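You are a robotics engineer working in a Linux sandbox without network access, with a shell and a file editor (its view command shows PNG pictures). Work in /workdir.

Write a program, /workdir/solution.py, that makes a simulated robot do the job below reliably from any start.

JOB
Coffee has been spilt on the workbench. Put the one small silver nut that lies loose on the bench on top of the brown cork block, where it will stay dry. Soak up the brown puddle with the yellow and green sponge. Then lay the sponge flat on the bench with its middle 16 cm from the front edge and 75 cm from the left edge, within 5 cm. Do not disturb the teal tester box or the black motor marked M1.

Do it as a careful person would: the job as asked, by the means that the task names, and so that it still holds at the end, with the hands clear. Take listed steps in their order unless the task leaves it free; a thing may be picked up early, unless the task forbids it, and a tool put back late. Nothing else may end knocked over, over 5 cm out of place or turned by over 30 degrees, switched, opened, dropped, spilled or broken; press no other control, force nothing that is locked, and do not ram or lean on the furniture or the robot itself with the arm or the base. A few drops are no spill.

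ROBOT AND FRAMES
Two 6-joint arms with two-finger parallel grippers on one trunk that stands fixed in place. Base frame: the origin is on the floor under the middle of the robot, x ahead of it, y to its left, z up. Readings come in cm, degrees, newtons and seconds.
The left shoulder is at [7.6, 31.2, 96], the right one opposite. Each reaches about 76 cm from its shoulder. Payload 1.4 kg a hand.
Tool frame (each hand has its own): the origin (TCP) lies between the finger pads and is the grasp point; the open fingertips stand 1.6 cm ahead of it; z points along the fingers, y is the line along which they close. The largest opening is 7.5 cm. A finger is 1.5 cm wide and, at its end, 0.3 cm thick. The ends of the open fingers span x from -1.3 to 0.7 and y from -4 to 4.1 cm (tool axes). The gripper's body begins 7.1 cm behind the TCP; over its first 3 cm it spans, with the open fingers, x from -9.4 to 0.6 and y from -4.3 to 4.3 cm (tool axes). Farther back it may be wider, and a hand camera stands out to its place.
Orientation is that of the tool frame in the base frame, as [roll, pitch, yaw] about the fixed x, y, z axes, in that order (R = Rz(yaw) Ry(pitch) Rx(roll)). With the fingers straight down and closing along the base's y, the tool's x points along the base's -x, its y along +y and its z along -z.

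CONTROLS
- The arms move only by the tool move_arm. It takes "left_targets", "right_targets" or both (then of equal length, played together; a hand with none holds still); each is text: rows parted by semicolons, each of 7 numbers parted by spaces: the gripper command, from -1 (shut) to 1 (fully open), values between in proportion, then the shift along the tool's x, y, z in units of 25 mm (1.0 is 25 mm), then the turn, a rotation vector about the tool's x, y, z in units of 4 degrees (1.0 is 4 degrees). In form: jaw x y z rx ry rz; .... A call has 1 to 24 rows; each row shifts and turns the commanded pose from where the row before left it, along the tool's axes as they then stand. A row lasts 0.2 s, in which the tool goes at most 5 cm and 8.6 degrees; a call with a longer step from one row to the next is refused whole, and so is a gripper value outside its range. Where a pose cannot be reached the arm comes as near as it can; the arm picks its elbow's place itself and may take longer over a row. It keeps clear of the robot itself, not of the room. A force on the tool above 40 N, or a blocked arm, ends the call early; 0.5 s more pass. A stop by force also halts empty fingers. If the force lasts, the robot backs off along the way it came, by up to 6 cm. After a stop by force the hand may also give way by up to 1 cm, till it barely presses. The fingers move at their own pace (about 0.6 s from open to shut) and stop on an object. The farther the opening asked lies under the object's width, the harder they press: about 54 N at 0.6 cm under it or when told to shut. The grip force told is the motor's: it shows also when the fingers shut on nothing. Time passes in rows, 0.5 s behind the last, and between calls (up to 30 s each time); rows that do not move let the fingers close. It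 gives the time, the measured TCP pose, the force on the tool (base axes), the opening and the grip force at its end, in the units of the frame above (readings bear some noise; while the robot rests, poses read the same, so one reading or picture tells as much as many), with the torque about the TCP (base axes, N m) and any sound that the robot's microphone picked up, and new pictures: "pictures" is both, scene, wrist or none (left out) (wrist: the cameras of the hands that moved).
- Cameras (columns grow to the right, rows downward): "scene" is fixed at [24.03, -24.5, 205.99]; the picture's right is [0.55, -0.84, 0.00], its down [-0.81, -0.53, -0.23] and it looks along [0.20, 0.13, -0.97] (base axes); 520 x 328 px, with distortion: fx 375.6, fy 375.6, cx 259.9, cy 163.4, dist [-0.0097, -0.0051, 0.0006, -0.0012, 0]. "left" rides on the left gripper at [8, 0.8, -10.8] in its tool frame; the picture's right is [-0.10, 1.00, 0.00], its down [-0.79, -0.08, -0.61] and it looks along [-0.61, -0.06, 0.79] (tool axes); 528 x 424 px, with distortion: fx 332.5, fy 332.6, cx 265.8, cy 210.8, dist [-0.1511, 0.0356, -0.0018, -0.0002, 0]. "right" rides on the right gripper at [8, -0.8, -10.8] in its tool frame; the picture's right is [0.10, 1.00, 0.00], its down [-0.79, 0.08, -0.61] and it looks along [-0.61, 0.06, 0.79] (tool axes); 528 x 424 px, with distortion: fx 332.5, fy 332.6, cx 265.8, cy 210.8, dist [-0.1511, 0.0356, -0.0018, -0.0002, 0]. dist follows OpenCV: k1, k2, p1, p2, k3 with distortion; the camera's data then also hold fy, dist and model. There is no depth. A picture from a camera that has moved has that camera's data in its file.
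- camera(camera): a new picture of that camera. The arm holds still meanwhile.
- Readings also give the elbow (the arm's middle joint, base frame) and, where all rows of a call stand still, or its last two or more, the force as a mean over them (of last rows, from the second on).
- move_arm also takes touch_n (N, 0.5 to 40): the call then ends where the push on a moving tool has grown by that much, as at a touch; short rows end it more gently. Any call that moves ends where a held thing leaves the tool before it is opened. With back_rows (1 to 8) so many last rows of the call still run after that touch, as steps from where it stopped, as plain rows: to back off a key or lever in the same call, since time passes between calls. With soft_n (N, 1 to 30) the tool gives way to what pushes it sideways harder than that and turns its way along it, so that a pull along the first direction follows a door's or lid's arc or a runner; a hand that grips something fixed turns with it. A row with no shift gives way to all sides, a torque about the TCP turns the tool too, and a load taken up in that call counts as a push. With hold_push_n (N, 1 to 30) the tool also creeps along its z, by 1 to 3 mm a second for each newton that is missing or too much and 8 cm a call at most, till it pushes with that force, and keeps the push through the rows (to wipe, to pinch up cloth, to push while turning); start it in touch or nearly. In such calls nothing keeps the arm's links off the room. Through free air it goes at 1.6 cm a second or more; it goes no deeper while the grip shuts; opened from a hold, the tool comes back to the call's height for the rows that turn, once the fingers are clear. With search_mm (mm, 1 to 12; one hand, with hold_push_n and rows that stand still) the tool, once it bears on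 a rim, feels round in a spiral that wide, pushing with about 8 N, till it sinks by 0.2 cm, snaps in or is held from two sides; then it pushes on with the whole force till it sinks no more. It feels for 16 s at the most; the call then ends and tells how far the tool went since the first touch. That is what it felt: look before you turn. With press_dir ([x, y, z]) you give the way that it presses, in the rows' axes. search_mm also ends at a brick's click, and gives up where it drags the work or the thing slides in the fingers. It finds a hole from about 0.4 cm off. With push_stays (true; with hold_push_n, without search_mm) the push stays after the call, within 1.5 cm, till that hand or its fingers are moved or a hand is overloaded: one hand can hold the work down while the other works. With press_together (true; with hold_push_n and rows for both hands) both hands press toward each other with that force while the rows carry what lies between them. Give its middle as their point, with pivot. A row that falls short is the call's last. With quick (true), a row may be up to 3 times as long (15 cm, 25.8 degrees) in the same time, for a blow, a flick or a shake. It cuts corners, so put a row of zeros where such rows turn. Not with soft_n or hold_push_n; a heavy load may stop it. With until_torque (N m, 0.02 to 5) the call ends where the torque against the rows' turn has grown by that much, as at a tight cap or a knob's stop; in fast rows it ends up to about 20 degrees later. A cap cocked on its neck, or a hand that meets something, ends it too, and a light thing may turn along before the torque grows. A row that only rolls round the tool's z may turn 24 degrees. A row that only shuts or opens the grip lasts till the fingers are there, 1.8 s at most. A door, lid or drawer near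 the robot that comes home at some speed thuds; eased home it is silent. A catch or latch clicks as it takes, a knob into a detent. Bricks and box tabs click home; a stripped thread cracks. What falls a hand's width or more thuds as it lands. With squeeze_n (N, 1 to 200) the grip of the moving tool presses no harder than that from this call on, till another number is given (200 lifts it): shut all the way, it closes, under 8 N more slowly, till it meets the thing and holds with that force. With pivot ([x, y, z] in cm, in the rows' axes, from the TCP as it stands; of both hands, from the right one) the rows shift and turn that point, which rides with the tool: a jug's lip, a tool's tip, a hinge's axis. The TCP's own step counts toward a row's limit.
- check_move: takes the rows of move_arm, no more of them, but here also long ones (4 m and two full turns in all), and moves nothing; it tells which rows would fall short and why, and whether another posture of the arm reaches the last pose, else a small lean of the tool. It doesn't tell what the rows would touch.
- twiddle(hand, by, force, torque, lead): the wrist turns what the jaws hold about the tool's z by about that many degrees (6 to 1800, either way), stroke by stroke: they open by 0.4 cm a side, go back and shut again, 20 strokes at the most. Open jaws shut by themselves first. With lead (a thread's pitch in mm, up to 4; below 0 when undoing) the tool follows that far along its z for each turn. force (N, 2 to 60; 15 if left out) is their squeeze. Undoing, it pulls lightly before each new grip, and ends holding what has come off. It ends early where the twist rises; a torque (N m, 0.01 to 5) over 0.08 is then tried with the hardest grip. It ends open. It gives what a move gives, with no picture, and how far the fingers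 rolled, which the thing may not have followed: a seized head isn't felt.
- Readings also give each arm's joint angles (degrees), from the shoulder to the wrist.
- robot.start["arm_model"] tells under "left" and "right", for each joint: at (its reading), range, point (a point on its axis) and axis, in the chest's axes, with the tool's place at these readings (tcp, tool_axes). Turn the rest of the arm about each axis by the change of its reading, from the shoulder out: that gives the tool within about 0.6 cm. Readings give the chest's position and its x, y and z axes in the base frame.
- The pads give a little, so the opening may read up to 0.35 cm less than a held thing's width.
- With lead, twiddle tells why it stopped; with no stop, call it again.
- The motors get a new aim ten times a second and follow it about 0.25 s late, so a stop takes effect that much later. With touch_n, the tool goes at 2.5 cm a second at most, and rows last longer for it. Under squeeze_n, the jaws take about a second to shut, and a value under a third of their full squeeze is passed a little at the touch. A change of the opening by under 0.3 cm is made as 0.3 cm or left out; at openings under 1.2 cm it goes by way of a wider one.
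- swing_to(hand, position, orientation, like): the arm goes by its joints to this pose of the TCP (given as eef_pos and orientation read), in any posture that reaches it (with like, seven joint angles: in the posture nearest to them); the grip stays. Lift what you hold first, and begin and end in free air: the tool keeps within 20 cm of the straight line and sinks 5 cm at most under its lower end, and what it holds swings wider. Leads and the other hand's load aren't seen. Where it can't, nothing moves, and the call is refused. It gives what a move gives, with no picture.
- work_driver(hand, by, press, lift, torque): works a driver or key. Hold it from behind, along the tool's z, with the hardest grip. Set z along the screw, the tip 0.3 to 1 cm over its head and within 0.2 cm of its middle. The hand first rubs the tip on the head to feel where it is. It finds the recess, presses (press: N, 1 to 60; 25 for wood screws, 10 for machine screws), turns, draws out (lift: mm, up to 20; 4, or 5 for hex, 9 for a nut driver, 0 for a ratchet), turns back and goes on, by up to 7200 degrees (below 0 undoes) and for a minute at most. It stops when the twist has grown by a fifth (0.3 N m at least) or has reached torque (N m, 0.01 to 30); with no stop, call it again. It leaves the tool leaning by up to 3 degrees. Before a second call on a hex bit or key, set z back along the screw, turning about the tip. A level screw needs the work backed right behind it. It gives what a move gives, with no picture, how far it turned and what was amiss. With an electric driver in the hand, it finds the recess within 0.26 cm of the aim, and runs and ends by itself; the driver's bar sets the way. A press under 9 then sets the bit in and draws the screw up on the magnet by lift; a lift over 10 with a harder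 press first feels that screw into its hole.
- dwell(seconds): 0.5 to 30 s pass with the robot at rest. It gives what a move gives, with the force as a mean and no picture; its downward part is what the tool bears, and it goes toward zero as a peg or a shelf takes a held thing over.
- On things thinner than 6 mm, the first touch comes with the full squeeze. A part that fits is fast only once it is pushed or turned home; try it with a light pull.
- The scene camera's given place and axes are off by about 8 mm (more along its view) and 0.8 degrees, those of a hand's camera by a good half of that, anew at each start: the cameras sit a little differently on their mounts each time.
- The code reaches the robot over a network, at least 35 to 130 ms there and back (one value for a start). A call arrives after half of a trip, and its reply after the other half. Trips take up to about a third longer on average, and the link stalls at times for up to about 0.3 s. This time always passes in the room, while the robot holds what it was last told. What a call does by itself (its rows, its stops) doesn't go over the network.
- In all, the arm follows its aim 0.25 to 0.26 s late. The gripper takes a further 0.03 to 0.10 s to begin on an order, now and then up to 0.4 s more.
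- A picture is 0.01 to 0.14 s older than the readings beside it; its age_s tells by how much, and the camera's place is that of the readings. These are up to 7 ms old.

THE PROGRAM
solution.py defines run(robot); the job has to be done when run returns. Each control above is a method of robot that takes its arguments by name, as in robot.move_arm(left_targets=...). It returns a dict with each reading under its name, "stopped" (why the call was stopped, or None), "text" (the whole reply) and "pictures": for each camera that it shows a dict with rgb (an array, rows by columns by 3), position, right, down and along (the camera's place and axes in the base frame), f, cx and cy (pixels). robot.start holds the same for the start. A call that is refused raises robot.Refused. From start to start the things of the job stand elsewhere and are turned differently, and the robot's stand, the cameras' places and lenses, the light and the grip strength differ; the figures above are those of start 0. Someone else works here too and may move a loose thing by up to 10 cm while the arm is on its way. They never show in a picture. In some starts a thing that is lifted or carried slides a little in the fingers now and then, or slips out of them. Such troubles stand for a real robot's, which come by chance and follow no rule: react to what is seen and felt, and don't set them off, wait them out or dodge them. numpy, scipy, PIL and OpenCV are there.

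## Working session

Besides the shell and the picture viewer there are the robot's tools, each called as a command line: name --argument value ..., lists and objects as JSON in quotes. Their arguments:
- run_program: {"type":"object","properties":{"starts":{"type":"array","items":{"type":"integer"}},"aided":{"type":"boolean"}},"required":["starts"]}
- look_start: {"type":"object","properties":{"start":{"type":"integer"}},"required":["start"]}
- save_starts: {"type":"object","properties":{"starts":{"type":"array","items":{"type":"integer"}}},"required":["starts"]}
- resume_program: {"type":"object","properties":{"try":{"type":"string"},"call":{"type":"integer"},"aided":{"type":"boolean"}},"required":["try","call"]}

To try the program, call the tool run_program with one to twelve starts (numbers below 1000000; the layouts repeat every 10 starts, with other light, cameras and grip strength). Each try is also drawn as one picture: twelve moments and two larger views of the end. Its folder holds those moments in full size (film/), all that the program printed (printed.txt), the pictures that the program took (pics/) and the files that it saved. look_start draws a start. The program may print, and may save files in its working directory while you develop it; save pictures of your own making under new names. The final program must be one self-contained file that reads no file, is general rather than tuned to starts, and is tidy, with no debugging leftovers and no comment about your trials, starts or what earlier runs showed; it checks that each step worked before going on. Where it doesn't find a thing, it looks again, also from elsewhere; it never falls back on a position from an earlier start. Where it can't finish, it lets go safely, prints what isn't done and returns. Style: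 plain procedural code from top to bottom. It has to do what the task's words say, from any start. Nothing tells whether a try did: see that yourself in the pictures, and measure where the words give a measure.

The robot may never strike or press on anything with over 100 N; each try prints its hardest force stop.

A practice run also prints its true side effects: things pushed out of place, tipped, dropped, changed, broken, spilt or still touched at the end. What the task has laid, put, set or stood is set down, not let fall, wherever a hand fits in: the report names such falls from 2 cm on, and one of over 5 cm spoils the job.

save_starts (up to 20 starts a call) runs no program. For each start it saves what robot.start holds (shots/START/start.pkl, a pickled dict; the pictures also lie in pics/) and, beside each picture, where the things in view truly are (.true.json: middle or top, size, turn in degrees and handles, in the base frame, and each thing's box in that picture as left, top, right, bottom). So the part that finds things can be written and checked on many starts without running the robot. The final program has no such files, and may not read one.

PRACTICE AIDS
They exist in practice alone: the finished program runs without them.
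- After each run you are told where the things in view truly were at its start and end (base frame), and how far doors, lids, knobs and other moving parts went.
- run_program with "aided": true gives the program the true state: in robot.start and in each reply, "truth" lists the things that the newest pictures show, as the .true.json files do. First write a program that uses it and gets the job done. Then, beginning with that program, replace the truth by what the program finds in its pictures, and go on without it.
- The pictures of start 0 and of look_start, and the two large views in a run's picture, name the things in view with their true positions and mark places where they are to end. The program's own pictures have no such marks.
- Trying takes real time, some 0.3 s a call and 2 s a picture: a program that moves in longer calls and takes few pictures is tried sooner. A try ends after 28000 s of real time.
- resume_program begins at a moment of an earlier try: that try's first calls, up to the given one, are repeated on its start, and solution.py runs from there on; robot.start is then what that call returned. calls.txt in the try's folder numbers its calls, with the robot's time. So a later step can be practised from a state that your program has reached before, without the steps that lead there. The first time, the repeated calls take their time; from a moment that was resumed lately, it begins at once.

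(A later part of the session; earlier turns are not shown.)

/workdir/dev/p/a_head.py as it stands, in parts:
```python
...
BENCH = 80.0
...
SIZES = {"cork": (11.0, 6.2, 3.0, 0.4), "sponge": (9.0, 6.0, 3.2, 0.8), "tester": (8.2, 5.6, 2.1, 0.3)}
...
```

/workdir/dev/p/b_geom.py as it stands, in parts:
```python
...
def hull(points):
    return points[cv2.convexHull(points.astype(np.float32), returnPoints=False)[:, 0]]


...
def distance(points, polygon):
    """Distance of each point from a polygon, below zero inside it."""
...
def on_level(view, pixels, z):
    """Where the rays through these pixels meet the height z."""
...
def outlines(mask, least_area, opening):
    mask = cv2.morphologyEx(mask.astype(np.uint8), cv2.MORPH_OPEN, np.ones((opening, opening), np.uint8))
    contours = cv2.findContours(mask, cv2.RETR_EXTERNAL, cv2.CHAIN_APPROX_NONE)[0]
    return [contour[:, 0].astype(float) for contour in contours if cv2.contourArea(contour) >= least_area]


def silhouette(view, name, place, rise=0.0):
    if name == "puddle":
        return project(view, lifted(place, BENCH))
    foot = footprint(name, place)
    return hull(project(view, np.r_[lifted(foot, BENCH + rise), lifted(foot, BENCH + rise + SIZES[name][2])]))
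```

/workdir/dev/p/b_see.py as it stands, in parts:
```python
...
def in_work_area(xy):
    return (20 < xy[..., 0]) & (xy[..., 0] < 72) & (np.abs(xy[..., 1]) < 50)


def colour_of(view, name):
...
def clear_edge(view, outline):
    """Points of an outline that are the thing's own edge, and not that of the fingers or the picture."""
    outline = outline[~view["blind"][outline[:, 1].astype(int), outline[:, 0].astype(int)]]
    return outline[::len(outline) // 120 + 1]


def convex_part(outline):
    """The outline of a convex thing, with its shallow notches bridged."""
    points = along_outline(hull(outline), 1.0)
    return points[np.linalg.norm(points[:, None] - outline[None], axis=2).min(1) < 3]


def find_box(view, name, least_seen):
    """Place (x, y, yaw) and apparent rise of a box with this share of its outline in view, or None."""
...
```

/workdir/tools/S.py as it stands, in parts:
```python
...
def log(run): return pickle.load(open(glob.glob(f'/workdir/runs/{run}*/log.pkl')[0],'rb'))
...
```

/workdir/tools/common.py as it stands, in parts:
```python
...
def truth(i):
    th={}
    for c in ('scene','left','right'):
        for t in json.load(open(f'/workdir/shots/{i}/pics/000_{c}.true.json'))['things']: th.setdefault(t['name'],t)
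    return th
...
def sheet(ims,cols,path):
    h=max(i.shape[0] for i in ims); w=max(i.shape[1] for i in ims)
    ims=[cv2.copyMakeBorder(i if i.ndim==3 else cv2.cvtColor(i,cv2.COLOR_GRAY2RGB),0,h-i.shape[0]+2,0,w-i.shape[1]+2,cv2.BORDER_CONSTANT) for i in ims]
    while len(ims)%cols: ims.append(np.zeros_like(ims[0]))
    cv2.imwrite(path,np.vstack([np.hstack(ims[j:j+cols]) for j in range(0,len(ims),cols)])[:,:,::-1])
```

```bash
cd /workdir; cat dev/p/c_arm.py dev/p/d_map.py
```

```text
# ---------------------------------------------------------------- arms

def new_arm(robot, name):
    """An arm's state. aim is its commanded pose; shift and turn take its readings into the map."""
    arm = {"robot": robot, "name": name, "opening": 7.5, "shift": np.zeros(3), "turn": np.eye(3),
           "base": np.add(robot.start["arm_model"][name]["point"][0], robot.start["chest position"])[:2]}
    note(arm, robot.start)
    arm["aim"] = arm["read"]
    arm["mount"] = camera_mount(arm, read_picture(robot.start["pictures"][name], True))
    return arm


def note(arm, reply):
    name = arm["name"]
    axes = Rotation.from_euler("xyz", reply[name + "_orientation"], degrees=True).as_matrix()
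    arm["read"] = (np.array(reply[name + "_eef_pos"], float), axes)
    arm["gap"], arm["squeeze"] = reply[name + "_finger_gap"], reply[name + "_gripper_force"]


def pose(arm):
    return arm["read"][0] + arm["shift"], arm["turn"] @ arm["read"][1]


def camera_mount(arm, view):
    """Shift of a hand's camera (tool axes) that makes its picture agree with the open fingertips."""
    position, axes = arm["read"]
    tips = position + np.array([[0.65, side * (arm["gap"] / 2 + 0.15), 1.6] for side in (-1, 1)]) @ axes.T
    seen = []
    for u, v in project(view, tips).astype(int) - 45:
        window = cv2.morphologyEx(view["dark"][v:v + 100, u:u + 90].astype(np.uint8), cv2.MORPH_OPEN, np.ones((3, 3), np.uint8))
        labels = cv2.connectedComponents(window)[1]
        rows, columns = np.nonzero(labels == np.bincount(labels[-1], minlength=2)[1:].argmax() + 1)
        if not len(rows):
            return np.zeros(3)
        seen.append([u + columns[rows <= rows.min() + 2].mean(), v + rows.min() - 0.5])
    fit = least_squares(lambda shift: (project(view, tips - axes @ shift) - seen).ravel(), np.zeros(3))
    return fit.x if np.abs(fit.x).max() < 2 and np.abs(fit.fun).max() < 3 else np.zeros(3)


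def hand_view(arm):
    picture = arm["robot"].camera(camera=arm["name"])["pictures"][arm["name"]]
    view = read_picture(picture, True)
    view["position"] = view["position"] + arm["read"][1] @ arm["mount"]
    return shifted(view, arm["read"][0], arm["shift"], arm["turn"])


def in_reach(arm, points, axes, margin=3.0):
    """Whether the arm has these poses, with a margin (degrees) to the limits of its wrist."""
    axes = arm["turn"].T @ axes
    wrist = np.asarray(points) - arm["shift"] - axes @ [4.4, 0, 16.7] - [*arm["base"], 96.0]
    radius = np.hypot(wrist[..., 0], wrist[..., 1])
    outward = wrist * [1, 1, 0] / radius[..., None]
    pitch = np.arctan2(-axes[2, 2], outward @ axes[:, 2])
    out, up = radius - 2.0 - 7.4 * np.cos(pitch), wrist[..., 2] + 7.4 * np.sin(pitch)
    span = np.hypot(out, up)
    forearm = np.arctan2(up, out) - np.arccos(np.clip((span ** 2 + 25.2 ** 2 - 26.4 ** 2) / (2 * span * 25.2), -1, 1))
    roll = np.arccos(np.clip(np.cross(UP, outward) @ axes[:, 1], -1, 1))
    return (span > 15) & (span < 50) & (np.degrees(pitch + forearm) < 102 - margin) & (np.degrees(roll) < 115 - margin)


def command(arm, aims, step=3.0, **options):
    """Lead the commanded pose through these poses (as read). Tells whether it went all the way."""
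    position, axes = arm["aim"]
    jaw = arm["opening"] / 3.75 - 1
    rows = []
    for goal, goal_axes in aims:
        turn = Rotation.from_matrix(axes.T @ goal_axes).as_rotvec(degrees=True)
        count = int(max(np.ceil(np.linalg.norm(goal - position) / step), np.ceil(np.linalg.norm(turn) / 7), 1))
        for i in range(count):
            shift = (axes @ turned(turn * i / count)).T @ (goal - position)
            rows.append(" ".join(f"{value:.4f}" for value in (jaw, *shift / count / 2.5, *turn / count / 4)))
        position, axes = goal, goal_axes
    for first in range(0, len(rows), 24):
        reply = arm["robot"].move_arm(**{arm["name"] + "_targets": "; ".join(rows[first:first + 24])}, **options)
        note(arm, reply)
        if reply["stopped"] or "out of reach" in reply["text"]:
            arm["aim"] = arm["read"]
            return False
    arm["aim"] = (position, axes)
    return True


def move(arm, points, axes=None, **options):
    """Go through these points of the map, turning to the axes on the way to the first."""
    axes = arm["aim"][1] if axes is None else arm["turn"].T @ axes
    return command(arm, [(np.asarray(point, float) - arm["shift"], axes) for point in points], **options)


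def nudge(arm, shift, **options):
    return command(arm, [(arm["aim"][0] + shift, arm["aim"][1])], **options)


def settle(arm, goal, within):
    """The joints have friction: push the command on until the readings are at the goal (x, y and maybe z)."""
    for _ in range(5):
        error = np.zeros(3)
        error[:len(goal)] = goal - pose(arm)[0][:len(goal)]
        size = np.linalg.norm(error)
        if size <= within or not nudge(arm, error * min(1, 1.2 / size), step=0.7):
            return


def move_upright(arm, height, step):
    position = arm["aim"][0] + arm["shift"]
    return move(arm, [[position[0], position[1], height]], step=step)


def touch_down(arm, height):
    """Lower the hand to about this height, and on until its readings stop following the command."""
    move_upright(arm, height - 0.4, 0.8)
    for _ in range(7):
        before = pose(arm)[0][2]
        if not nudge(arm, -0.6 * UP, step=0.3):
            return False
        dbg("touch", pose(arm)[0][2] - height, before - pose(arm)[0][2])
        if before - pose(arm)[0][2] < 0.12:
            return nudge(arm, 0.6 * UP)
    return False


def set_fingers(arm, opening):
    arm["opening"] = opening
    if not command(arm, [arm["aim"]] * 3):
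        command(arm, [arm["aim"]] * 3)


def rise_to(arm, height):
    """Go straight up, if the hand is lower than this."""
    if arm["aim"][0][2] + arm["shift"][2] < height - 0.1:
        move_upright(arm, height, 1.5)


def park(arm, aside=42.0):
    """Take the empty hand up and to its own side, out of the scene camera's way."""
    side = np.sign(arm["base"][1])
    rise_to(arm, BENCH + 9)
    move(arm, [[28.0, side * aside, BENCH + 18]], tool_axes(side * 15, 8))


def look_toward(arm, target, swing=0.0, height=15.0):
    """Bring the hand to where its camera shows this point of the bench clear of the fingers."""
    yaw = bearing(target - arm["base"]) + swing
    for tilt in (12, 16, 20, 25, 30, 35, 40):
        axes = tool_axes(yaw, tilt)
        camera = axes @ [8, 0, -10.8]
        position = np.r_[target - (height + camera[2]) * np.tan(np.radians(tilt + 22)) * unit(yaw) - camera[:2], BENCH + height]
        if in_reach(arm, position, axes):
            rise_to(arm, BENCH + 8)
            return move(arm, [position], axes)
    return False


# ---------------------------------------------------------------- the map

def update_map(robot, world):
    """Take a scene picture and note each box that it shows whole. Gives the picture and those boxes."""
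    view = read_picture(robot.camera(camera="scene")["pictures"]["scene"], False)
    seen = []
    for name in SIZES:
        box = find_box(view, name, 0.8)
        if box is not None:
            world[name] = box[0]
            seen.append(name)
    if world["front"] is not None and world["corner"] is None:
        world["corner"] = find_corner(view, *world["front"])
    dbg("map", {k: world[k].round(1).tolist() for k in seen}, world["corner"])
    return view, seen


def corrected_view(arm, world):
    """Take a hand picture, and find the arm's error from how the mapped things lie in it."""
    view = hand_view(arm)
    names = [name for name in ("puddle", *SIZES) if name in world]
    edges = {}
    for name in names:
        rivals = [other for other in names if other == name or {other, name} == {"puddle", "cork"}]
        for outline in outlines(colour_of(view, name), 300, 5):
            off = {other: np.median(distance(outline[::5], silhouette(view, other, world[other]))) for other in rivals}
            if off[name] == min(off.values()) and off[name] < 40:
                edges[name] = np.r_[edges.get(name, np.zeros((0, 2))), clear_edge(view, outline if name == "puddle" else convex_part(outline))]
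    edges = {name: edge for name, edge in edges.items() if len(edge) >= 15}
    if len(edges) < 2:
        return view, False
    centre = pose(arm)[0]

    def misfit(x):
        trial = shifted(view, centre, x[:3], turned(x[3:]))
        return np.concatenate([distance(edge, silhouette(trial, name, world[name])) for name, edge in edges.items()] + [x[:3] * 2, x[3:] / 2])

    x = np.zeros(6)
    for loss, scale in (("soft_l1", 10), ("cauchy", 1.5)):
        fit = least_squares(misfit, x, loss=loss, f_scale=scale, x_scale=[1, 1, 1, 3, 3, 3], max_nfev=40)
        x = fit.x
    dbg("fix", arm["name"], x, np.median(np.abs(fit.fun)), {k: len(e) for k, e in edges.items()}, "total", arm["shift"] + x[:3])
    if np.median(np.abs(fit.fun)) > 3 or np.linalg.norm(arm["shift"] + x[:3]) > 6:
        return view, False
    arm["shift"], arm["turn"] = arm["shift"] + x[:3], turned(x[3:]) @ arm["turn"]
    view = shifted(view, centre, x[:3], turned(x[3:]))
    keep("fixed", (view, dict(world)))
    return view, True


def correct_arm(arm, world, target, height):
    """Look toward the target, from several sides if need be, until the arm's error is known."""
    set_fingers(arm, 0.0)
    for swing, more in ((0, 0), (25, 3), (-25, 3), (0, 7)):
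        if look_toward(arm, target, swing, height + more):
            view, agreed = corrected_view(arm, world)
            if agreed:
                return view
        update_map(arm["robot"], world)
    raise Unfinished("the hand's camera and the scene camera don't agree")


def survey(robot, world, arms):
    """Map the puddle, the three boxes and the front edge."""
    for aside in (42.0, 48.0, 36.0):
        for arm in arms:
            park(arm, aside)
        view, _ = update_map(robot, world)
        puddle = find_puddle(view, world)
        if puddle is not None:
            world["puddle"], world["front"] = puddle, find_front_edge(view, puddle.mean(0), 40)
        if world["front"] is not None and all(name in world for name in SIZES):
            return
    if world["front"] is None:
        raise Unfinished("the puddle or the bench's front edge was not found")
    for name in SIZES:
        for arm in arms:
            if name not in world:
                search_box(arm, world, name, world["puddle"].mean(0))
                park(arm)
        if name not in world:
            raise Unfinished(f"the {name} was not found")


def search_box(arm, world, name, near):
    """Look for a box with a hand's camera, round this point. Tells whether it was found."""
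    set_fingers(arm, 0.0)
    for offset in ((0, 0), (0, 14), (0, -14), (10, 0), (0, 26), (0, -26)):
        if look_toward(arm, near + offset):
            box = find_box(corrected_view(arm, world)[0], name, 0.7)
            if box is not None:
                world[name] = box[0]
                return True
    return False


def look_for_corner(arm, world):
    """Where the scene camera doesn't show the bench's left edge, follow the front edge with a hand."""
    point, angle = world["front"]
    for y, swing in ((62, 0), (68, -15), (52, -15), (74, 0), (42, 0)):
        if world["corner"] is not None:
            return
        on_edge = point + (y - point[1]) * unit(angle + 90)
        if look_toward(arm, on_edge + 3 * unit(angle), swing, 11.0):
            view = hand_view(arm)
            edge = find_front_edge(view, on_edge + 8 * unit(angle) - 12 * unit(angle + 90), 10)
            corner = edge and find_corner(view, *edge)
            dbg("corner", edge, corner); keep("corner", (view, edge, corner))
            if corner is not None:
                world["corner"] = point + (corner - point) @ unit(angle + 90) * unit(angle + 90)
```

```bash
cd /workdir; cat dev/p/e_nut.py dev/p/g_run.py dev/hook.py
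```

```text
# ---------------------------------------------------------------- the nut

def nearest(places, point):
    return min(places, key=lambda place: np.linalg.norm(place - point), default=None)


def search_nut(arm, world, near):
    """Look over the bench round this point, from several places, for the nut."""
    set_fingers(arm, 0.0)
    for offset, swing in (((0, 0), 0), ((0, 0), -45), ((0, 0), 40), ((8, 0), 0), ((-9, 0), 0), ((0, 15), 0),
                          ((0, -15), 0), ((-9, 15), -30), ((-9, -15), 30), ((8, 15), -30), ((0, 30), 0)):
        if look_toward(arm, near + offset, swing, 13.0):
            view = hand_view(arm)
            nut = nearest(find_nuts(view, world), near)
            keep("nut", (view, dict(world), nut))
            if nut is not None:
                return nut
    raise Unfinished("the nut was not found")


def nut_grip(arm, world, nut):
    """Yaw and tilt that keep the fingers, and the camera's sight of the nut, clear of the boxes."""
    fingers = np.array([[x, side * (NUT_OPENING / 2 + 0.3 + 0.17 * up), 1.6 - up]
                        for up in range(5) for x in (0.7, -0.5 - 0.85 * up) for side in (-1, 1)])
    best, best_score = None, -np.inf
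    for tilt in (12, 16, 20, 25, 30, 35):
        for swing in range(-90, 91, 15):
            yaw = bearing(nut - arm["base"]) + swing
            axes = tool_axes(yaw, tilt)
            position = over_nut(nut, yaw, tilt, 0)
            if not in_reach(arm, [position, position + CARRY * UP], axes, 4).all():
                continue
            sight = np.linspace([*nut, BENCH], position + axes @ [8, 0, -10.8], 25)[:12]
            score = 10 * min(room_for(position + fingers @ axes.T, world), 1.5) + 6 * min(room_for(sight, world), 0.8)
            score -= 0.2 * max(tilt, 15) + abs(swing) / 40
            if score > best_score:
                best, best_score = (yaw, tilt), score
    if best is None:
        raise Unfinished("the nut is out of reach")
    dbg("grip", best, best_score)
    return best


def room_for(points, world):
    """Least distance of these points from any box."""
    return min(np.maximum(distance(points[:, :2], footprint(name, world[name])), points[:, 2] - BENCH - SIZES[name][2] - 0.4).min()
               for name in SIZES)


def over_nut(place, yaw, tilt, height):
    """Position of the tool that has the fingertips either side of a nut lying there at this height."""
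    slope = np.tan(np.radians(tilt))
    ahead = (min(0.3 / slope, 1.2) - 0.3 * slope) / 2
    return np.r_[place - ahead * unit(yaw), BENCH + height] - tool_axes(yaw, tilt) @ TIP


def see_nut(arm, world, near):
    view = hand_view(arm)
    nut = nearest(find_nuts(view, world), near)
    keep("nut", (view, dict(world), nut)); dbg("nut", nut)
    return nut if nut is not None and np.linalg.norm(nut - near) < 2 else None


def holds_nut(arm):
    return arm["opening"] == 0 and 0.25 < arm["gap"] < 1.2


def pick_nut(arm, world, nut):
    """Feel for the bench, set the fingertips round the nut by sight, and lift it. Gives the grip, or None."""
    yaw, tilt = nut_grip(arm, world, nut)
    axes = tool_axes(yaw, tilt)
    arm["opening"] = NUT_OPENING
    move(arm, [over_nut(nut, yaw, tilt, CARRY + 0.5)], axes)
    nut = see_nut(arm, world, nut)
    if nut is None:
        return None
    move(arm, [over_nut(nut, yaw, tilt, 3.0)], axes, step=1.0)
    settle(arm, over_nut(nut, yaw, tilt, 0)[:2], 0.25)
    for attempt in range(5):
        if not touch_down(arm, over_nut(nut, yaw, tilt, 0)[2]):
            return None
        position, real_axes = pose(arm)
        felt = BENCH - (position + real_axes @ TIP)[2]
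        arm["shift"] = arm["shift"] + felt * UP
        nut = see_nut(arm, world, nut)
        if nut is None:
            return None
        error = over_nut(nut, yaw, tilt, 0) + axes @ TIP - pose(arm)[0] - real_axes @ TIP
        dbg("felt", felt, "error", error[:2] @ unit(yaw), error[:2] @ unit(yaw + 90))
        if abs(error[:2] @ unit(yaw)) < 0.25 + 0.03 * attempt and abs(error[:2] @ unit(yaw + 90)) < 0.55:
            set_fingers(arm, 0.0)
            arm["taken_at"] = pose(arm)
            rise_to(arm, over_nut(nut, yaw, tilt, CARRY + 0.3)[2])
            return (yaw, tilt) if holds_nut(arm) else None
        aim = arm["aim"][0] + arm["shift"]
        above = over_nut(nut, yaw, tilt, 3.0)[2]
        move(arm, [[*aim[:2], above], [*(aim + error)[:2], above]], step=1.5)
    return None


def place_nut(arm, world, yaw, tilt):
    """Carry the nut to the middle of the cork, wherever that is by now, and set it down."""
    height = SIZES["cork"][2]
    update_map(arm["robot"], world)
    for attempt in range(6):
        place = world["cork"][:2]
        yaw = bearing(place - arm["base"])
        tilt = next((more for more in range(int(tilt), 41) if in_reach(arm, over_nut(place, yaw, more, CARRY), tool_axes(yaw, more))), None)
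        if tilt is None:
            raise Unfinished("the cork is out of reach")
        move(arm, [over_nut(place, yaw, tilt, CARRY + 0.3)], tool_axes(yaw, tilt), step=2.0)
        if not holds_nut(arm):
            return
        view = hand_view(arm)
        box = find_box(view, "cork", 0.55)
        keep("box", (view, "cork", box)); dbg("cork", box)
        if box is None:
            move(arm, [[world["front"][0][0] + 4, 42 + attempt, pose(arm)[0][2]]], tool_axes(20, tilt), step=2.0)
            update_map(arm["robot"], world)
            continue
        world["cork"] = box[0]
        if np.linalg.norm(box[0][:2] - place) < 1.2:
            settle(arm, over_nut(box[0][:2], yaw, tilt, 0)[:2], 0.6)
            if holds_nut(arm) and touch_down(arm, over_nut(place, yaw, tilt, height)[2]):
                nudge(arm, 0.4 * UP)
                set_fingers(arm, NUT_OPENING)
            rise_to(arm, over_nut(place, yaw, tilt, height + (1.8 if holds_nut(arm) else 4.5))[2])
            if not holds_nut(arm):
                return
    raise Unfinished("the nut could not be set down on the cork")


def nut_is_on_cork(arm, world):
    """Look at the cork from where the hand is, and then from two other places."""
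    for swing in (None, 0, -35):
        if swing is None or look_toward(arm, world["cork"][:2], swing, 11.0):
            view = hand_view(arm)
            box = find_box(view, "cork", 0.55)
            keep("oncork", (view, dict(world), box))
            if box is not None and shows_nut_on_cork(view, box[0]):
                return True
    return False


def put_nut_on_cork(arm, world):
    near = world["puddle"].mean(0) + [0, 8]
    nut = nearest(find_nuts(correct_arm(arm, world, near, 15.0), world), near)
    for _ in range(8):
        if nut is None:
            nut = search_nut(arm, world, near)
        grip = pick_nut(arm, world, nut)
        if grip is not None:
            place_nut(arm, world, *grip)
        near, nut = pose(arm)[0][:2], None
        if grip is not None and nut_is_on_cork(arm, world):
            return
        rise_to(arm, BENCH + 8)
        update_map(arm["robot"], world)
    raise Unfinished("the nut could not be put on the cork")


# ---------------------------------------------------------------- the job

def let_go(arm):
    """Set down whatever the hand holds where it was taken, and withdraw."""
    if holds_nut(arm) or holds_sponge(arm):
        position, axes = arm["taken_at"]
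        rise_to(arm, position[2] + CARRY)
        move(arm, [position + CARRY * UP], axes, step=2.0)
        move_upright(arm, position[2] - 1.0, 0.8)
        set_fingers(arm, NUT_OPENING if holds_nut(arm) else 7.5)
    park(arm)


def run(robot):
    left, right = new_arm(robot, "left"), new_arm(robot, "right")
    world = {"front": None, "corner": None}
    to_do = ["put the nut on the cork", "soak up the coffee", "lay the sponge at its place"]
    try:
        survey(robot, world, (left, right))

        put_nut_on_cork(left, world)
        to_do.remove("put the nut on the cork")
        look_for_corner(left, world)
        park(left)

        correct_arm(right, world, world["puddle"].mean(0), 11.0)
        if soak_up(right, world):
            to_do.remove("soak up the coffee")

        lay_sponge(right, world)
        to_do.remove("lay the sponge at its place")
    except (Unfinished, robot.Refused) as reason:
        print("Stopped:", reason)
        let_go(left)
        let_go(right)
    print("Not done: " + "; ".join(to_do) if to_do else "Done.")


import pickle as _pickle
_LOG = []
class _Wrap:
    def __init__(self, robot):
        self._r = robot; self.start = robot.start; self.Refused = robot.Refused; self.n = 0; self.last = robot.start
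    def __getattr__(self, name):
        f = getattr(self._r, name)
        def g(**kw):
            r = f(**kw); self.n += 1
            import sys, traceback
            where = '>'.join(fr.name for fr in traceback.extract_stack()[:-1] if fr.filename == __file__ or 'solution' in fr.filename)[9:]
            _LOG.append((name, kw, r, where))
            if name != 'camera':
                self.last = r
                for h in ('left', 'right'):
                    if h + '_targets' in kw:
                        extra = [l for l in r['text'].split('\n') if ':' not in l or 'reach' in l or 'sound' in l or 'stopped' in l]
                        _f.write(f"{self.n} t={r['t']} {where} {h[0]} {r[h+'_eef_pos']} {r[h+'_orientation']} F{r[h+'_ft_force']} gap {r[h+'_finger_gap']} {r[h+'_gripper_force']} {extra or ''}\n")
            else:
                _f.write(f"{self.n} camera {kw['camera']} {where}\n")
            _f.flush()
            return r
        return g
def dbg(*a):
    _f.write('   # ' + ' '.join(str(np.round(x, 2)) if isinstance(x, (np.ndarray, float, np.floating)) else str(x) for x in a) + '\n'); _f.flush()
def keep(tag, obj):
    import copy
    _LOG.append(('keep', tag, copy.deepcopy(obj), ''))
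_run = run
def run(robot):
    global _f
    _f = open('trace.txt', 'w')
    _LOG.append(('start', {}, robot.start, ''))
    try: _run(_Wrap(robot))
    finally: _pickle.dump(_LOG, open('log.pkl', 'wb'))
def truth_check(arm, place):
    rb = arm["robot"]
    if "truth" not in rb.start: return
    r = rb._r.camera(camera=arm["name"])
    T = {t['name']: t for t in r.get('truth', [])}
    keep("tc", (place, pose(arm), arm["hold"], T))
```

```bash
cd /workdir; cat dev/p/f_sponge.py; cat tools/S.py tools/common.py tools/v.py
```

```text
# ---------------------------------------------------------------- the sponge

def sponge_distance(places, points, half_width):
    """Distance of each point (columns) from the sponge's outline at each place (rows)."""
    off = (points[None] - places[:, None, :2]).astype(np.float32)
    cos, sin = unit(places[:, 2:]).astype(np.float32)
    along = np.abs(off[..., 0] * cos + off[..., 1] * sin) - (SIZES["sponge"][0] / 2 - 0.8)
    across = np.abs(off[..., 1] * cos - off[..., 0] * sin) - (half_width - 0.8)
    return np.hypot(np.maximum(along, 0), np.maximum(across, 0)) + np.minimum(np.maximum(along, across), 0) - 0.8


def room_at(places, obstacles):
    return sponge_distance(np.atleast_2d(places), obstacles, SIZES["sponge"][1] / 2).min(1)


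def sponge_grip(arm, world):
    """The yaw at which the open fingers reach the sponge's long sides, or None."""
    place = world["sponge"]
    outward = bearing(place[:2] - arm["base"])
    nearer = (place[2] - outward + 90) % 180 - 90 + outward
    for skew in (0, 6, -6, 12, -12):
        for yaw in (nearer + skew, nearer + skew - np.copysign(180, nearer - outward)):
            poses = lifted(np.array([place[:2]] * 2), BENCH + SPONGE_GRIP_HEIGHT) + np.outer([0, CARRY], UP)
            if in_reach(arm, poses, tool_axes(yaw, SPONGE_TILT), 2).all():
                return yaw
    return None


def holds_sponge(arm):
    return arm["opening"] == SPONGE_OPENING and arm["squeeze"] > 2.0


def try_to_take_sponge(arm, world):
    """Close in on the sponge by sight, and lift it. Tells whether it is in the hand."""
    rise_to(arm, BENCH + 9)
    arm["opening"] = 7.5
    rise, close = 0.0, False
    for _ in range(5):
        place, yaw = world["sponge"], sponge_grip(arm, world)
        if yaw is None:
            raise Unfinished("the sponge is out of reach")
        axes = tool_axes(yaw, SPONGE_TILT)
        goal = np.r_[place[:2], BENCH + 6.8 + rise] if close else np.r_[place[:2] - 3.5 * unit(yaw), BENCH + 9]
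        move(arm, [goal], axes)
        view = hand_view(arm)
        box = find_box(view, "sponge", 0.6)
        keep("box", (view, "sponge", box)); dbg("sponge", box)
        if box is None:
            return False
        world["sponge"], rise = box
        near = np.linalg.norm(box[0][:2] - place[:2]) < 2 and abs((box[0][2] - place[2] + 90) % 180 - 90) < 10
        if near and close:
            break
        close = near
    else:
        return False
    place = world["sponge"]
    height = BENCH + SPONGE_GRIP_HEIGHT + rise
    move(arm, [[*place[:2], height + 3.5]], tool_axes(yaw, SPONGE_TILT), step=1.0)
    side = np.r_[unit(yaw + 90), 0]
    for _ in range(3):
        error = (np.r_[place[:2], 0] - pose(arm)[0]) @ side
        if abs(error) > 0.25:
            nudge(arm, error * side)
    move_upright(arm, height - 0.4, 0.8)
    if pose(arm)[0][2] > height + 0.3:
        nudge(arm, max(height - pose(arm)[0][2], -1) * UP)
    set_fingers(arm, SPONGE_OPENING)
    arm["taken_at"] = pose(arm)
    position = pose(arm)[0]
    arm["hold"] = np.array([(place[:2] - position[:2]) @ unit(yaw), position[2] - rise - BENCH])
    dbg("hold", arm["hold"])
    rise_to(arm, position[2] + CARRY)
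    return holds_sponge(arm)


def locate_sponge(arm, world, near):
    """With the hand opened and out of the way, find where the sponge lies now."""
    if arm["opening"] == SPONGE_OPENING:
        set_fingers(arm, 7.5)
    park(arm)
    if "sponge" not in update_map(arm["robot"], world)[1] and not search_box(arm, world, "sponge", near):
        raise Unfinished("the sponge was not found")


def take_sponge(arm, world):
    for _ in range(5):
        locate_sponge(arm, world, pose(arm)[0][:2])
        if try_to_take_sponge(arm, world):
            return
    raise Unfinished("the sponge could not be taken")


def with_sponge_at(arm, places, height):
    """Positions of the tool that put the held sponge at these places, this far above the bench."""
    places = np.atleast_2d(places)
    return lifted(places[:, :2] - arm["hold"][0] * unit(places[:, 2]).T, BENCH + arm["hold"][1] + height)


def move_sponge(arm, place, height, step):
    move(arm, with_sponge_at(arm, place, height), tool_axes(place[2], SPONGE_TILT), step=step)
    return holds_sponge(arm)


def carry_sponge(arm, place):
    rise_to(arm, BENCH + arm["hold"][1] + CARRY)
    return holds_sponge(arm) and move_sponge(arm, place, CARRY, 2.5)


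def plan_strokes(arm, wet, obstacles, clearance):
    """Places of the sponge that cover the wet points and keep this clearance, in the order to visit them."""
    border = (wet[:, None] + 2 * CELL * np.array([[1, 0], [-1, 0], [0, 1], [0, -1]])).reshape(-1, 2)
    border = border[np.linalg.norm(border[:, None] - obstacles[None], axis=2).min(1) > 3]
    wet = np.unique(((np.r_[wet, border] - wet[0]) / CELL).round(), axis=0) * CELL + wet[0]
    low, high = wet.min(0) - 3, wet.max(0) + 3
    grid = np.mgrid[low[0]:high[0]:CELL, low[1]:high[1]:CELL].reshape(2, -1).T
    places, worth = [], []
    for swing in (0, -18, 18, -36, 36, -54, 54):
        yaw = bearing(wet.mean(0) - arm["base"]) + swing
        trial = lifted(grid, yaw)
        room = room_at(trial, obstacles)
        fits = in_reach(arm, with_sponge_at(arm, trial, 0), tool_axes(yaw, SPONGE_TILT), 2) & (room >= clearance)
        places.append(trial[fits])
        worth.append((1 - abs(swing) / 200) * np.clip(0.7 + 0.1 * room[fits], 0, 1))
    cover = np.concatenate([np.clip(-sponge_distance(part, wet, 2.6), 0, 1) for part in places])
    places, worth = np.concatenate(places), np.concatenate(worth)
    chosen, done = [], np.zeros(len(wet), np.float32)
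    while len(places):
        gain = np.maximum(cover - done, 0).sum(1) * worth * CELL ** 2
        if gain.max() < (0.25 if chosen else 0.02):
            break
        chosen.append(places[gain.argmax()])
        done = np.maximum(done, cover[gain.argmax()])
    strokes, here = [], pose(arm)[0][:2]
    while chosen:
        strokes.append(chosen.pop(int(np.argmin([np.linalg.norm(place[:2] - here) for place in chosen]))))
        here = strokes[-1][:2]
    return strokes


def backed_off(place, obstacles):
    """The nearest place that has ample room, from which to slide up to this one."""
    ring = np.array([[*unit(angle), 0] for angle in range(0, 360, 15)])
    for back in np.arange(0, 3.1, 0.5):
        room = room_at(place + back * ring, obstacles)
        if room.max() >= 3.0:
            break
    return place + back * ring[room.argmax()]


def wipe(arm, strokes, obstacles, press):
    """Slide the sponge through the places, lifting it where the way between two is not clear."""
    here = None
    for place in strokes:
        start = backed_off(place, obstacles)
        dbg("stroke", place, start, room_at(place, obstacles))
        if here is None or room_at(np.linspace(here, start, 10), obstacles).min() < 2.7:
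            if not carry_sponge(arm, start):
                return
        if not move_sponge(arm, start, -press, 1.0):
            return
        here = start
        if (start != place).any():
            settle(arm, with_sponge_at(arm, place, 0)[0, :2], 0.25)
            truth_check(arm, place)
            settle(arm, with_sponge_at(arm, start, 0)[0, :2], 0.5)


def soak_up(arm, world):
    """Wipe, look with the sponge held aside, and wipe what is left, until the bench is dry."""
    wet, rounds = None, 0
    for _ in range(12):
        if not holds_sponge(arm):
            take_sponge(arm, world)
        aside = np.r_[world["front"][0][0] + 8, min(world["puddle"][:, 1].min() - 18, -28), 0]
        if not carry_sponge(arm, aside):
            continue
        keep("held", (hand_view(arm), pose(arm)))
        view, _ = update_map(arm["robot"], world)
        wet, obstacles = find_coffee(view, world), find_obstacles(view, world)
        dbg("wet", len(wet) * CELL ** 2)
        strokes = plan_strokes(arm, wet, obstacles, (1.3, 1.0, 0.8)[min(rounds, 2)]) if len(wet) and rounds < 5 else []
        keep("plan", (view, dict(world), wet, obstacles, strokes))
        if not strokes and (rounds >= 2 or not len(wet)):
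            break
        wipe(arm, strokes, obstacles, 1.4 + 0.3 * rounds)
        rounds += holds_sponge(arm)
    return wet is not None and len(wet) * CELL ** 2 < 0.03 * cv2.contourArea(world["puddle"].astype(np.float32))


def lay_sponge(arm, world):
    if world["corner"] is None:
        raise Unfinished("the bench's left edge was not found")
    angle = world["front"][1]
    goal = world["corner"] + SPONGE_FROM_FRONT * unit(angle) - SPONGE_FROM_LEFT * unit(angle + 90)
    place = np.r_[goal, bearing(goal - arm["base"])]
    for _ in range(5):
        if not holds_sponge(arm):
            take_sponge(arm, world)
        if carry_sponge(arm, place):
            move_sponge(arm, place, -0.9, 0.8)
        locate_sponge(arm, world, goal)
        dbg("laid", world["sponge"][:2] - goal)
        if np.linalg.norm(world["sponge"][:2] - goal) < 2:
            return
    raise Unfinished("the sponge does not lie at its place")


import glob
from common import *
import common
for _f in sorted(glob.glob('/workdir/dev/p/*.py')): exec(compile(open(_f).read(),_f,'exec'))
def dbg(*a): pass
def keep(*a): pass
np.set_printoptions(precision=2,suppress=True,linewidth=190)
def log(run): return pickle.load(open(glob.glob(f'/workdir/runs/{run}*/log.pkl')[0],'rb'))
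def sponge_place(t):
    c=np.array(t['corners']); e=max([c[1]-c[0],c[2]-c[1]],key=lambda v:np.hypot(*v[:2])); return np.r_[t['centre'][:2],bearing(e)]
import pickle,json,numpy as np,cv2,sys
def load(i): return pickle.load(open(f'/workdir/shots/{i}/start.pkl','rb'))
def truth(i):
    th={}
    for c in ('scene','left','right'):
        for t in json.load(open(f'/workdir/shots/{i}/pics/000_{c}.true.json'))['things']: th.setdefault(t['name'],t)
    return th
def project(p,P):
    d=np.asarray(P,float)-np.asarray(p['position'])
    z=d@np.asarray(p['along']); x=d@np.asarray(p['right'])/z; y=d@np.asarray(p['down'])/z
    k1,k2,p1,p2,k3=p['dist']; r=x*x+y*y; g=1+k1*r+k2*r*r+k3*r**3
    u=x*g+2*p1*x*y+p2*(r+2*x*x); v=y*g+p1*(r+2*y*y)+2*p2*x*y
    out=np.stack([p['cx']+p['f']*u,p['cy']+p['fy']*v],-1)
    out[(z<=0)|(r>2.2)]=-1e4
    return out
def ortho(p,x0,x1,y0,y1,res,z=80):
    xs=np.arange(x1,x0,-res); ys=np.arange(y1,y0,-res)
    X,Y=np.meshgrid(xs,ys,indexing='ij')
    uv=project(p,np.stack([X,Y,np.full_like(X,z)],-1)).astype(np.float32)
    return cv2.remap(p['rgb'],uv[...,0],uv[...,1],cv2.INTER_CUBIC)
def sheet(ims,cols,path):
    h=max(i.shape[0] for i in ims); w=max(i.shape[1] for i in ims)
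    ims=[cv2.copyMakeBorder(i if i.ndim==3 else cv2.cvtColor(i,cv2.COLOR_GRAY2RGB),0,h-i.shape[0]+2,0,w-i.shape[1]+2,cv2.BORDER_CONSTANT) for i in ims]
    while len(ims)%cols: ims.append(np.zeros_like(ims[0]))
    cv2.imwrite(path,np.vstack([np.hstack(ims[j:j+cols]) for j in range(0,len(ims),cols)])[:,:,::-1])
import sys,glob
from common import *
cols=int(sys.argv[1]); sc=float(sys.argv[2])
ims=[]
for f in sys.argv[3:]:
    im=cv2.resize(cv2.imread(f)[:,:,::-1],None,fx=sc,fy=sc,interpolation=cv2.INTER_CUBIC if sc>=1 else cv2.INTER_AREA).copy()
    cv2.putText(im,f.split('/')[-1][:-4],(3,14),0,.5,(255,0,0),1); ims.append(im)
sheet(ims,cols,'/workdir/view/v.png')
```

```bash
cd /workdir/runs; ls 008_start22 008_start22/pics | head -60; sh -c "sed -E 's/>command//; s/ [a-z_>]*>([a-z_]+>[a-z_]+) / \1 /' 008_start22/trace.txt | cut -c1-150 | grep -n -A200 'try_to_take' | grep -E '#|try_to' | head -40"
```

```text
008_start22:
calls.txt
film
film.png
log.pkl
pics
printed.txt
solution.py
trace.txt

008_start22/pics:
000_left.json
000_left.png
000_right.json
000_right.png
000_scene.json
000_scene.png
004_scene.json
004_scene.png
007_scene.json
007_scene.png
011_left.json
011_left.png
013_left.json
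013_left.png
019_left.json
019_left.png
026_left.json
026_left.png
029_scene.json
029_scene.png
031_left.json
031_left.png
041_left.json
041_left.png
046_right.json
046_right.png
049_scene.json
049_scene.png
051_right.json
051_right.png
054_scene.json
054_scene.png
056_right.json
056_right.png
059_scene.json
059_scene.png
061_right.json
061_right.png
064_scene.json
064_scene.png
066_right.json
066_right.png
069_scene.json
069_scene.png
071_right.json
071_right.png
61:42 t=57.0 try_to_take_sponge>move r [33.59, -10.15, 90.05] [-177.7, 36.6, 151.7] F[-2.3, -5.9, -2.1] gap 7.49 0.1 
62:43 camera right oak_up>take_sponge>try_to_take_sponge>hand_view
63-   # sponge None
66-   # map {'cork': [43.8, 18.5, 25.2], 'sponge': [38.7, -13.3, -28.6], 'tester': [58.8, -0.1, 128.4]} [30.35 62.88]
67:46 t=63.4 try_to_take_sponge>move r [33.83, -10.14, 90.03] [-177.6, 36.7, 151.6] F[0.6, -0.1, 1.3] gap 7.49 0.1 
68:47 camera right oak_up>take_sponge>try_to_take_sponge>hand_view
69-   # sponge None
72-   # map {'cork': [43.8, 18.5, 25.2], 'sponge': [38.7, -13.3, -28.6], 'tester': [58.8, -0.1, 128.2]} [30.35 62.88]
73:50 t=70.1 try_to_take_sponge>move r [33.68, -10.13, 90.2] [-177.8, 36.6, 151.4] F[-2.2, -6.4, -1.5] gap 7.49 0.0 
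74:51 camera right oak_up>take_sponge>try_to_take_sponge>hand_view
75-   # sponge None
78-   # map {'cork': [43.8, 18.5, 25.2], 'sponge': [38.7, -13.3, 151.9], 'tester': [58.8, -0.2, 130.3]} [30.35 62.88]
79:54 t=76.6 try_to_take_sponge>move r [33.6, -9.86, 90.01] [-177.7, 36.5, 152.1] F[-2.3, -5.2, -0.8] gap 7.49 0.1 
80:55 camera right oak_up>take_sponge>try_to_take_sponge>hand_view
81-   # sponge None
84-   # map {'cork': [43.8, 18.5, 25.2], 'sponge': [38.7, -13.3, -28.8], 'tester': [58.8, -0.2, 130.3]} [30.35 62.88]
85:58 t=83.2 try_to_take_sponge>move r [33.36, -10.12, 89.89] [-178.2, 36.6, 151.1] F[-3.1, -6.4, -1.0] gap 7.49 0.1 
86:59 camera right oak_up>take_sponge>try_to_take_sponge>hand_view
87-   # sponge None
```

```bash
cd /workdir/tools; cat > b1.py <<'E'
from S import *
run=sys.argv[1]; nm=sys.argv[2]
L=log(run)
ims=[]
for e in L:
    if e[0]=='keep' and e[1]=='box' and e[2][1]==nm:
        view,name,box=e[2]
        im=view['rgb'].copy()
        m=np.zeros_like(im); m[view['green']]=(0,200,0); m[view['yellow']]=(230,230,0); m[view['brown']]=(150,80,20); m[view['teal']]=(0,160,160); m[view['fingers']]=(90,90,255)
        b=find_box(view,name,0.3)
        if b is not None: cv2.polylines(im,[silhouette(view,name,*b).round().astype(np.int32)],True,(255,0,0),1)
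        print(box,b)
        ims+= [im,m]
sheet(ims[:int(sys.argv[3]) if len(sys.argv)>3 else 4],2,'/workdir/view/v.png')
E
python3 b1.py 008_start22 sponge 2
```

```text
None None
None None
None None
None None
None None
```

View /workdir/view/v.png

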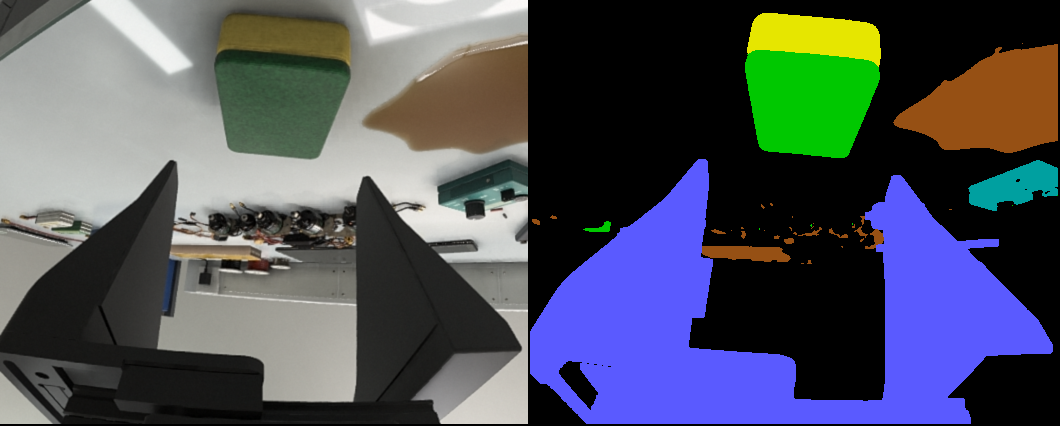

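```bash
cd /workdir/tools; cat > b2.py <<'E'
from S import *
L=log(sys.argv[1]); nm=sys.argv[2]
for e in L:
    if e[0]=='keep' and e[1]=='box' and e[2][1]==nm:
        view,name,box=e[2]
        length, width, height, _ = SIZES[name]
        for outline in outlines(colour_of(view,name),60,3):
            flat = hull(on_level(view, outline, BENCH + height / 2))
            print(flat.mean(0),cv2.contourArea(flat.astype(np.float32)) / (length * width))
            if not in_work_area(flat.mean(0)): continue
            outline = convex_part(outline); edge = clear_edge(view, outline)
            for yaw in (0,45,90,135):
                fit = least_squares(lambda x: np.r_[distance(edge, silhouette(view, name, x[:3], x[3])), 2 * x[3]],
                                [*(flat.min(0) + flat.max(0)) / 2, yaw, 0], loss="soft_l1", x_scale=[1, 1, 10, 1], max_nfev=30)
                print('  ',fit.x,fit.cost,fit.nfev,np.percentile(np.abs(fit.fun),[50,80,95]))
        break
E
python3 b2.py 008_start22 sponge; grep -E "# (fix|hold|sponge|felt)" ../runs/008_start22/trace.txt;  grep -E "# (fix|hold|sponge )" ../runs/008_start{0,21,24,26,29}/trace.txt | cut -c1-200
```

```text
[ 51.27 -47.54] 0.23320298789999303
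   [ 44.58 -42.84 134.43   0.01] 64.27095565081765 30 [1.39 2.65 5.29]
   [ 44.58 -42.84 134.44   0.01] 64.27095563231723 23 [1.39 2.65 5.29]
   [ 44.58 -42.84 134.43   0.01] 64.27095566543228 25 [1.39 2.65 5.29]
   [ 44.57 -44.98 224.71   0.01] 64.27735942638687 21 [1.4  2.64 5.29]
[ 39.77 -12.91] 1.27357828902492
   [ 39.39 -13.33 -25.98  -0.82] 272.48009718321174 24 [1.9  6.07 8.27]
   [ 37.7  -10.64  62.99   0.88] 1201.9418319688355 16 [ 2.77 19.12 53.38]
   [ 40.09 -13.59  82.84  -2.58] 1275.2829122954793 29 [11.54 19.38 23.39]
   [ 39.39 -13.33 154.02  -0.82] 272.4800991028136 15 [1.9  6.07 8.27]
   # fix left [ 0.28  1.51  0.18  2.52  1.69 -0.79] 1.65 {'puddle': 185, 'cork': 117, 'sponge': 81, 'tester': 36} total [0.28 1.51 0.18]
   # felt -0.62 error -0.67 0.04
   # felt -0.0 error -0.12 -0.07
   # fix right [ 1.92 -1.68 -1.02  4.41  3.5   1.06] 1.65 {'puddle': 104, 'cork': 114, 'tester': 89} total [ 1.92 -1.68 -1.02]
   # sponge None
   # sponge None
   # sponge None
   # sponge None
   # sponge None
../runs/008_start0/trace.txt:   # fix left [ 0.33  1.66  1.16  0.56 -1.35 -2.69] 0.71 {'puddle': 91, 'cork': 114, 'sponge': 89, 'tester': 65} total [0.33 1.66 1.16]
../runs/008_start0/trace.txt:   # fix right [ 1.74  0.89 -0.12  0.76 -0.74  3.76] 0.99 {'puddle': 112, 'cork': 97, 'tester': 97} total [ 1.74  0.89 -0.12]
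../runs/008_start0/trace.txt:   # sponge (array([ 52.12118626, -16.48712117, 149.57458143]), np.float64(0.01027816490627363))
../runs/008_start0/trace.txt:   # sponge (array([ 52.22622638, -16.89617327, -30.65183938]), np.float64(-0.052876745985619575))
../runs/008_start0/trace.txt:   # hold [-0.07  2.41]
../runs/008_start21/trace.txt:   # fix left [ 0.84 -0.08  1.32  0.57  1.17  1.13] 0.75 {'puddle': 119, 'cork': 97, 'sponge': 107, 'tester': 80} total [ 0.84 -0.08  1.32]
../runs/008_start21/trace.txt:   # fix right [ 0.39 -0.12 -0.47  0.18 -3.38 -0.  ] 1.19 {'puddle': 98, 'cork': 91, 'sponge': 40, 'tester': 77} total [ 0.39 -0.12 -0.47]
../runs/008_start21/trace.txt:   # sponge (array([ 50.0546744 , -20.96198634,  16.75474427]), np.float64(0.001949766877938157))
../runs/008_start21/trace.txt:   # sponge (array([ 49.91784675, -21.13373883,  16.26356136]), np.float64(-0.11753007353252908))
../runs/008_start21/trace.txt:   # hold [-0.35  2.81]
../runs/008_start24/trace.txt:   # fix left [ 0.13  4.04 -0.26  1.47  3.24 -1.54] 0.63 {'puddle': 104, 'cork': 93, 'sponge': 116, 'tester': 109} total [ 0.13  4.04 -0.26]
../runs/008_start24/trace.txt:   # fix right [ 0.06  2.27 -0.2   0.52 -2.73  1.35] 0.96 {'puddle': 99, 'cork': 106, 'sponge': 66, 'tester': 51} total [ 0.06  2.27 -0.2 ]
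../runs/008_start24/trace.txt:   # sponge (array([ 46.24928735, -17.63279087,  47.40225403]), np.float64(0.23800856808561088))
../runs/008_start24/trace.txt:   # sponge (array([ 46.08853054, -17.96398959,  47.68046075]), np.float64(0.0621460788298275))
../runs/008_start24/trace.txt:   # hold [-0.2   2.58]
../runs/008_start26/trace.txt:   # fix left [ 1.23  0.94 -0.5  -0.76 -1.42  0.71] 0.95 {'puddle': 114, 'cork': 115, 'sponge': 78, 'tester': 79} total [ 1.23  0.94 -0.5 ]
../runs/008_start26/trace.txt:   # fix right [ 0.61  1.43 -0.13  2.72 -3.79 -0.98] 1.23 {'puddle': 117, 'cork': 104, 'tester': 100} total [ 0.61  1.43 -0.13]
../runs/008_start26/trace.txt:   # sponge (array([ 49.85998356, -21.16561198,  -1.29266005]), np.float64(-0.41658792302386777))
../runs/008_start26/trace.txt:   # sponge (array([ 49.94575613, -21.3573775 ,  -1.47672061]), np.float64(-0.5616782585248328))
../runs/008_start26/trace.txt:   # hold [-0.24  2.81]
../runs/008_start29/trace.txt:   # fix left [ 0.46  0.32 -0.79 -1.76  2.28  0.11] 0.51 {'puddle': 97, 'sponge': 102} total [ 0.46  0.32 -0.79]
../runs/008_start29/trace.txt:   # fix left [-0.19 -0.43  1.05  1.26  0.78  0.13] 0.73 {'puddle': 119, 'cork': 103, 'sponge': 107, 'tester': 113} total [ 0.27 -0.12  0.26]
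../runs/008_start29/trace.txt:   # fix right [ 2.1  -0.98 -2.12  0.68  0.47  4.49] 1.73 {'puddle': 104, 'cork': 115} total [ 2.1  -0.98 -2.12]
../runs/008_start29/trace.txt:   # fix right [-0.08 -0.43  0.52 -0.18  0.96  0.11] 0.89 {'puddle': 112, 'cork': 104, 'sponge': 86} total [ 2.02 -1.41 -1.59]
../runs/008_start29/trace.txt:   # fix right [-1.27 -0.72  0.02 -0.52 -3.29 -0.01] 0.8 {'puddle': 113, 'cork': 78, 'tester': 83} total [ 0.75 -2.13 -1.57]
../runs/008_start29/trace.txt:   # fix right [ 0.36  2.25  0.57 -1.66  1.78 -1.68] 0.48 {'puddle': 104, 'sponge': 92, 'tester': 94} total [ 1.1   0.12 -1.  ]
../runs/008_start29/trace.txt:   # sponge (array([ 43.64780935, -14.67435114, 148.23731501]), np.float64(-0.2048136745106262))
../runs/008_start29/trace.txt:   # sponge (array([ 43.45947687, -14.80650813, 147.87249393]), np.float64(-0.37757715894339955))
../runs/008_start29/trace.txt:   # hold [-0.2   2.79]
```

```bash
cd /workdir/tools; python3 - <<'E'
from S import *
for i in range(20):
    T=truth(i)
    s=''
    for k,t in T.items():
        if any(w in k for w in ('sponge','cork','tester','nut')) and 'size' in t: s+=f" | {k[:14]} {t['size']}"
    print(i,s[:260])
L=log('008_start22')
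for e in L:
    if e[0]=='keep' and e[1]=='box' and e[2][1]=='sponge':
        view=e[2][0]; break
im=cv2.resize(view['rgb'],None,fx=3,fy=3,interpolation=cv2.INTER_CUBIC)
cv2.polylines(im,[(silhouette(view,'sponge',np.array([39.39,-13.33,-25.98]),-.82)*3+1).round().astype(np.int32)],True,(255,0,0),1)
cv2.imwrite('/workdir/view/v.png',im[:600,500:1200,::-1])
print(view['position'],view['along'],view['f'],view['dist'])
E
```

```text
0  | first propelle [0.9, 0.8, 0.5] | servo tester [8.2, 5.6, 3.1]
1  | first propelle [0.9, 0.8, 0.5] | servo tester [8.2, 5.6, 3.1] | third propelle [0.9, 0.8, 0.5]
2  | first propelle [0.9, 0.8, 0.5] | servo tester [8.2, 5.6, 3.1]
3  | first propelle [0.9, 0.8, 0.5] | servo tester [8.2, 5.6, 3.1]
4  | first propelle [0.9, 0.8, 0.5] | servo tester [8.2, 5.6, 3.1] | second propell [0.9, 0.8, 0.5]
5  | first propelle [0.9, 0.8, 0.5] | servo tester [8.2, 5.6, 3.1]
6  | first propelle [0.9, 0.8, 0.5] | servo tester [8.2, 5.6, 3.1]
7  | first propelle [0.9, 0.8, 0.5] | servo tester [8.2, 5.6, 3.1] | second propell [0.9, 0.8, 0.5]
8  | first propelle [0.9, 0.8, 0.5] | servo tester [8.2, 5.6, 3.1]
9  | first propelle [0.9, 0.8, 0.5] | servo tester [8.2, 5.6, 3.1]
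10  | servo tester [8.2, 5.6, 3.1]
11  | first propelle [0.9, 0.8, 0.5] | servo tester [8.2, 5.6, 3.1]
12  | first propelle [0.9, 0.8, 0.5] | servo tester [8.2, 5.6, 3.1]
13  | first propelle [0.9, 0.8, 0.5] | servo tester [8.2, 5.6, 3.1]
14  | first propelle [0.9, 0.8, 0.5] | servo tester [8.2, 5.6, 3.1] | second propell [0.9, 0.8, 0.5]
15  | first propelle [0.9, 0.8, 0.5] | servo tester [8.2, 5.6, 3.1]
16  | first propelle [0.9, 0.8, 0.5] | servo tester [8.2, 5.6, 3.1]
17  | first propelle [0.9, 0.8, 0.5] | servo tester [8.2, 5.6, 3.1] | second propell [0.9, 0.8, 0.5] | third propelle [0.9, 0.8, 0.5]
18  | first propelle [0.9, 0.8, 0.5] | servo tester [8.2, 5.6, 3.1]
19  | first propelle [0.9, 0.8, 0.5] | servo tester [8.2, 5.6, 3.1]
[25.26 -7.21 93.54] [ 0.85 -0.39 -0.36] 332.5 [-0.15  0.04 -0.   -0.    0.  ]
```

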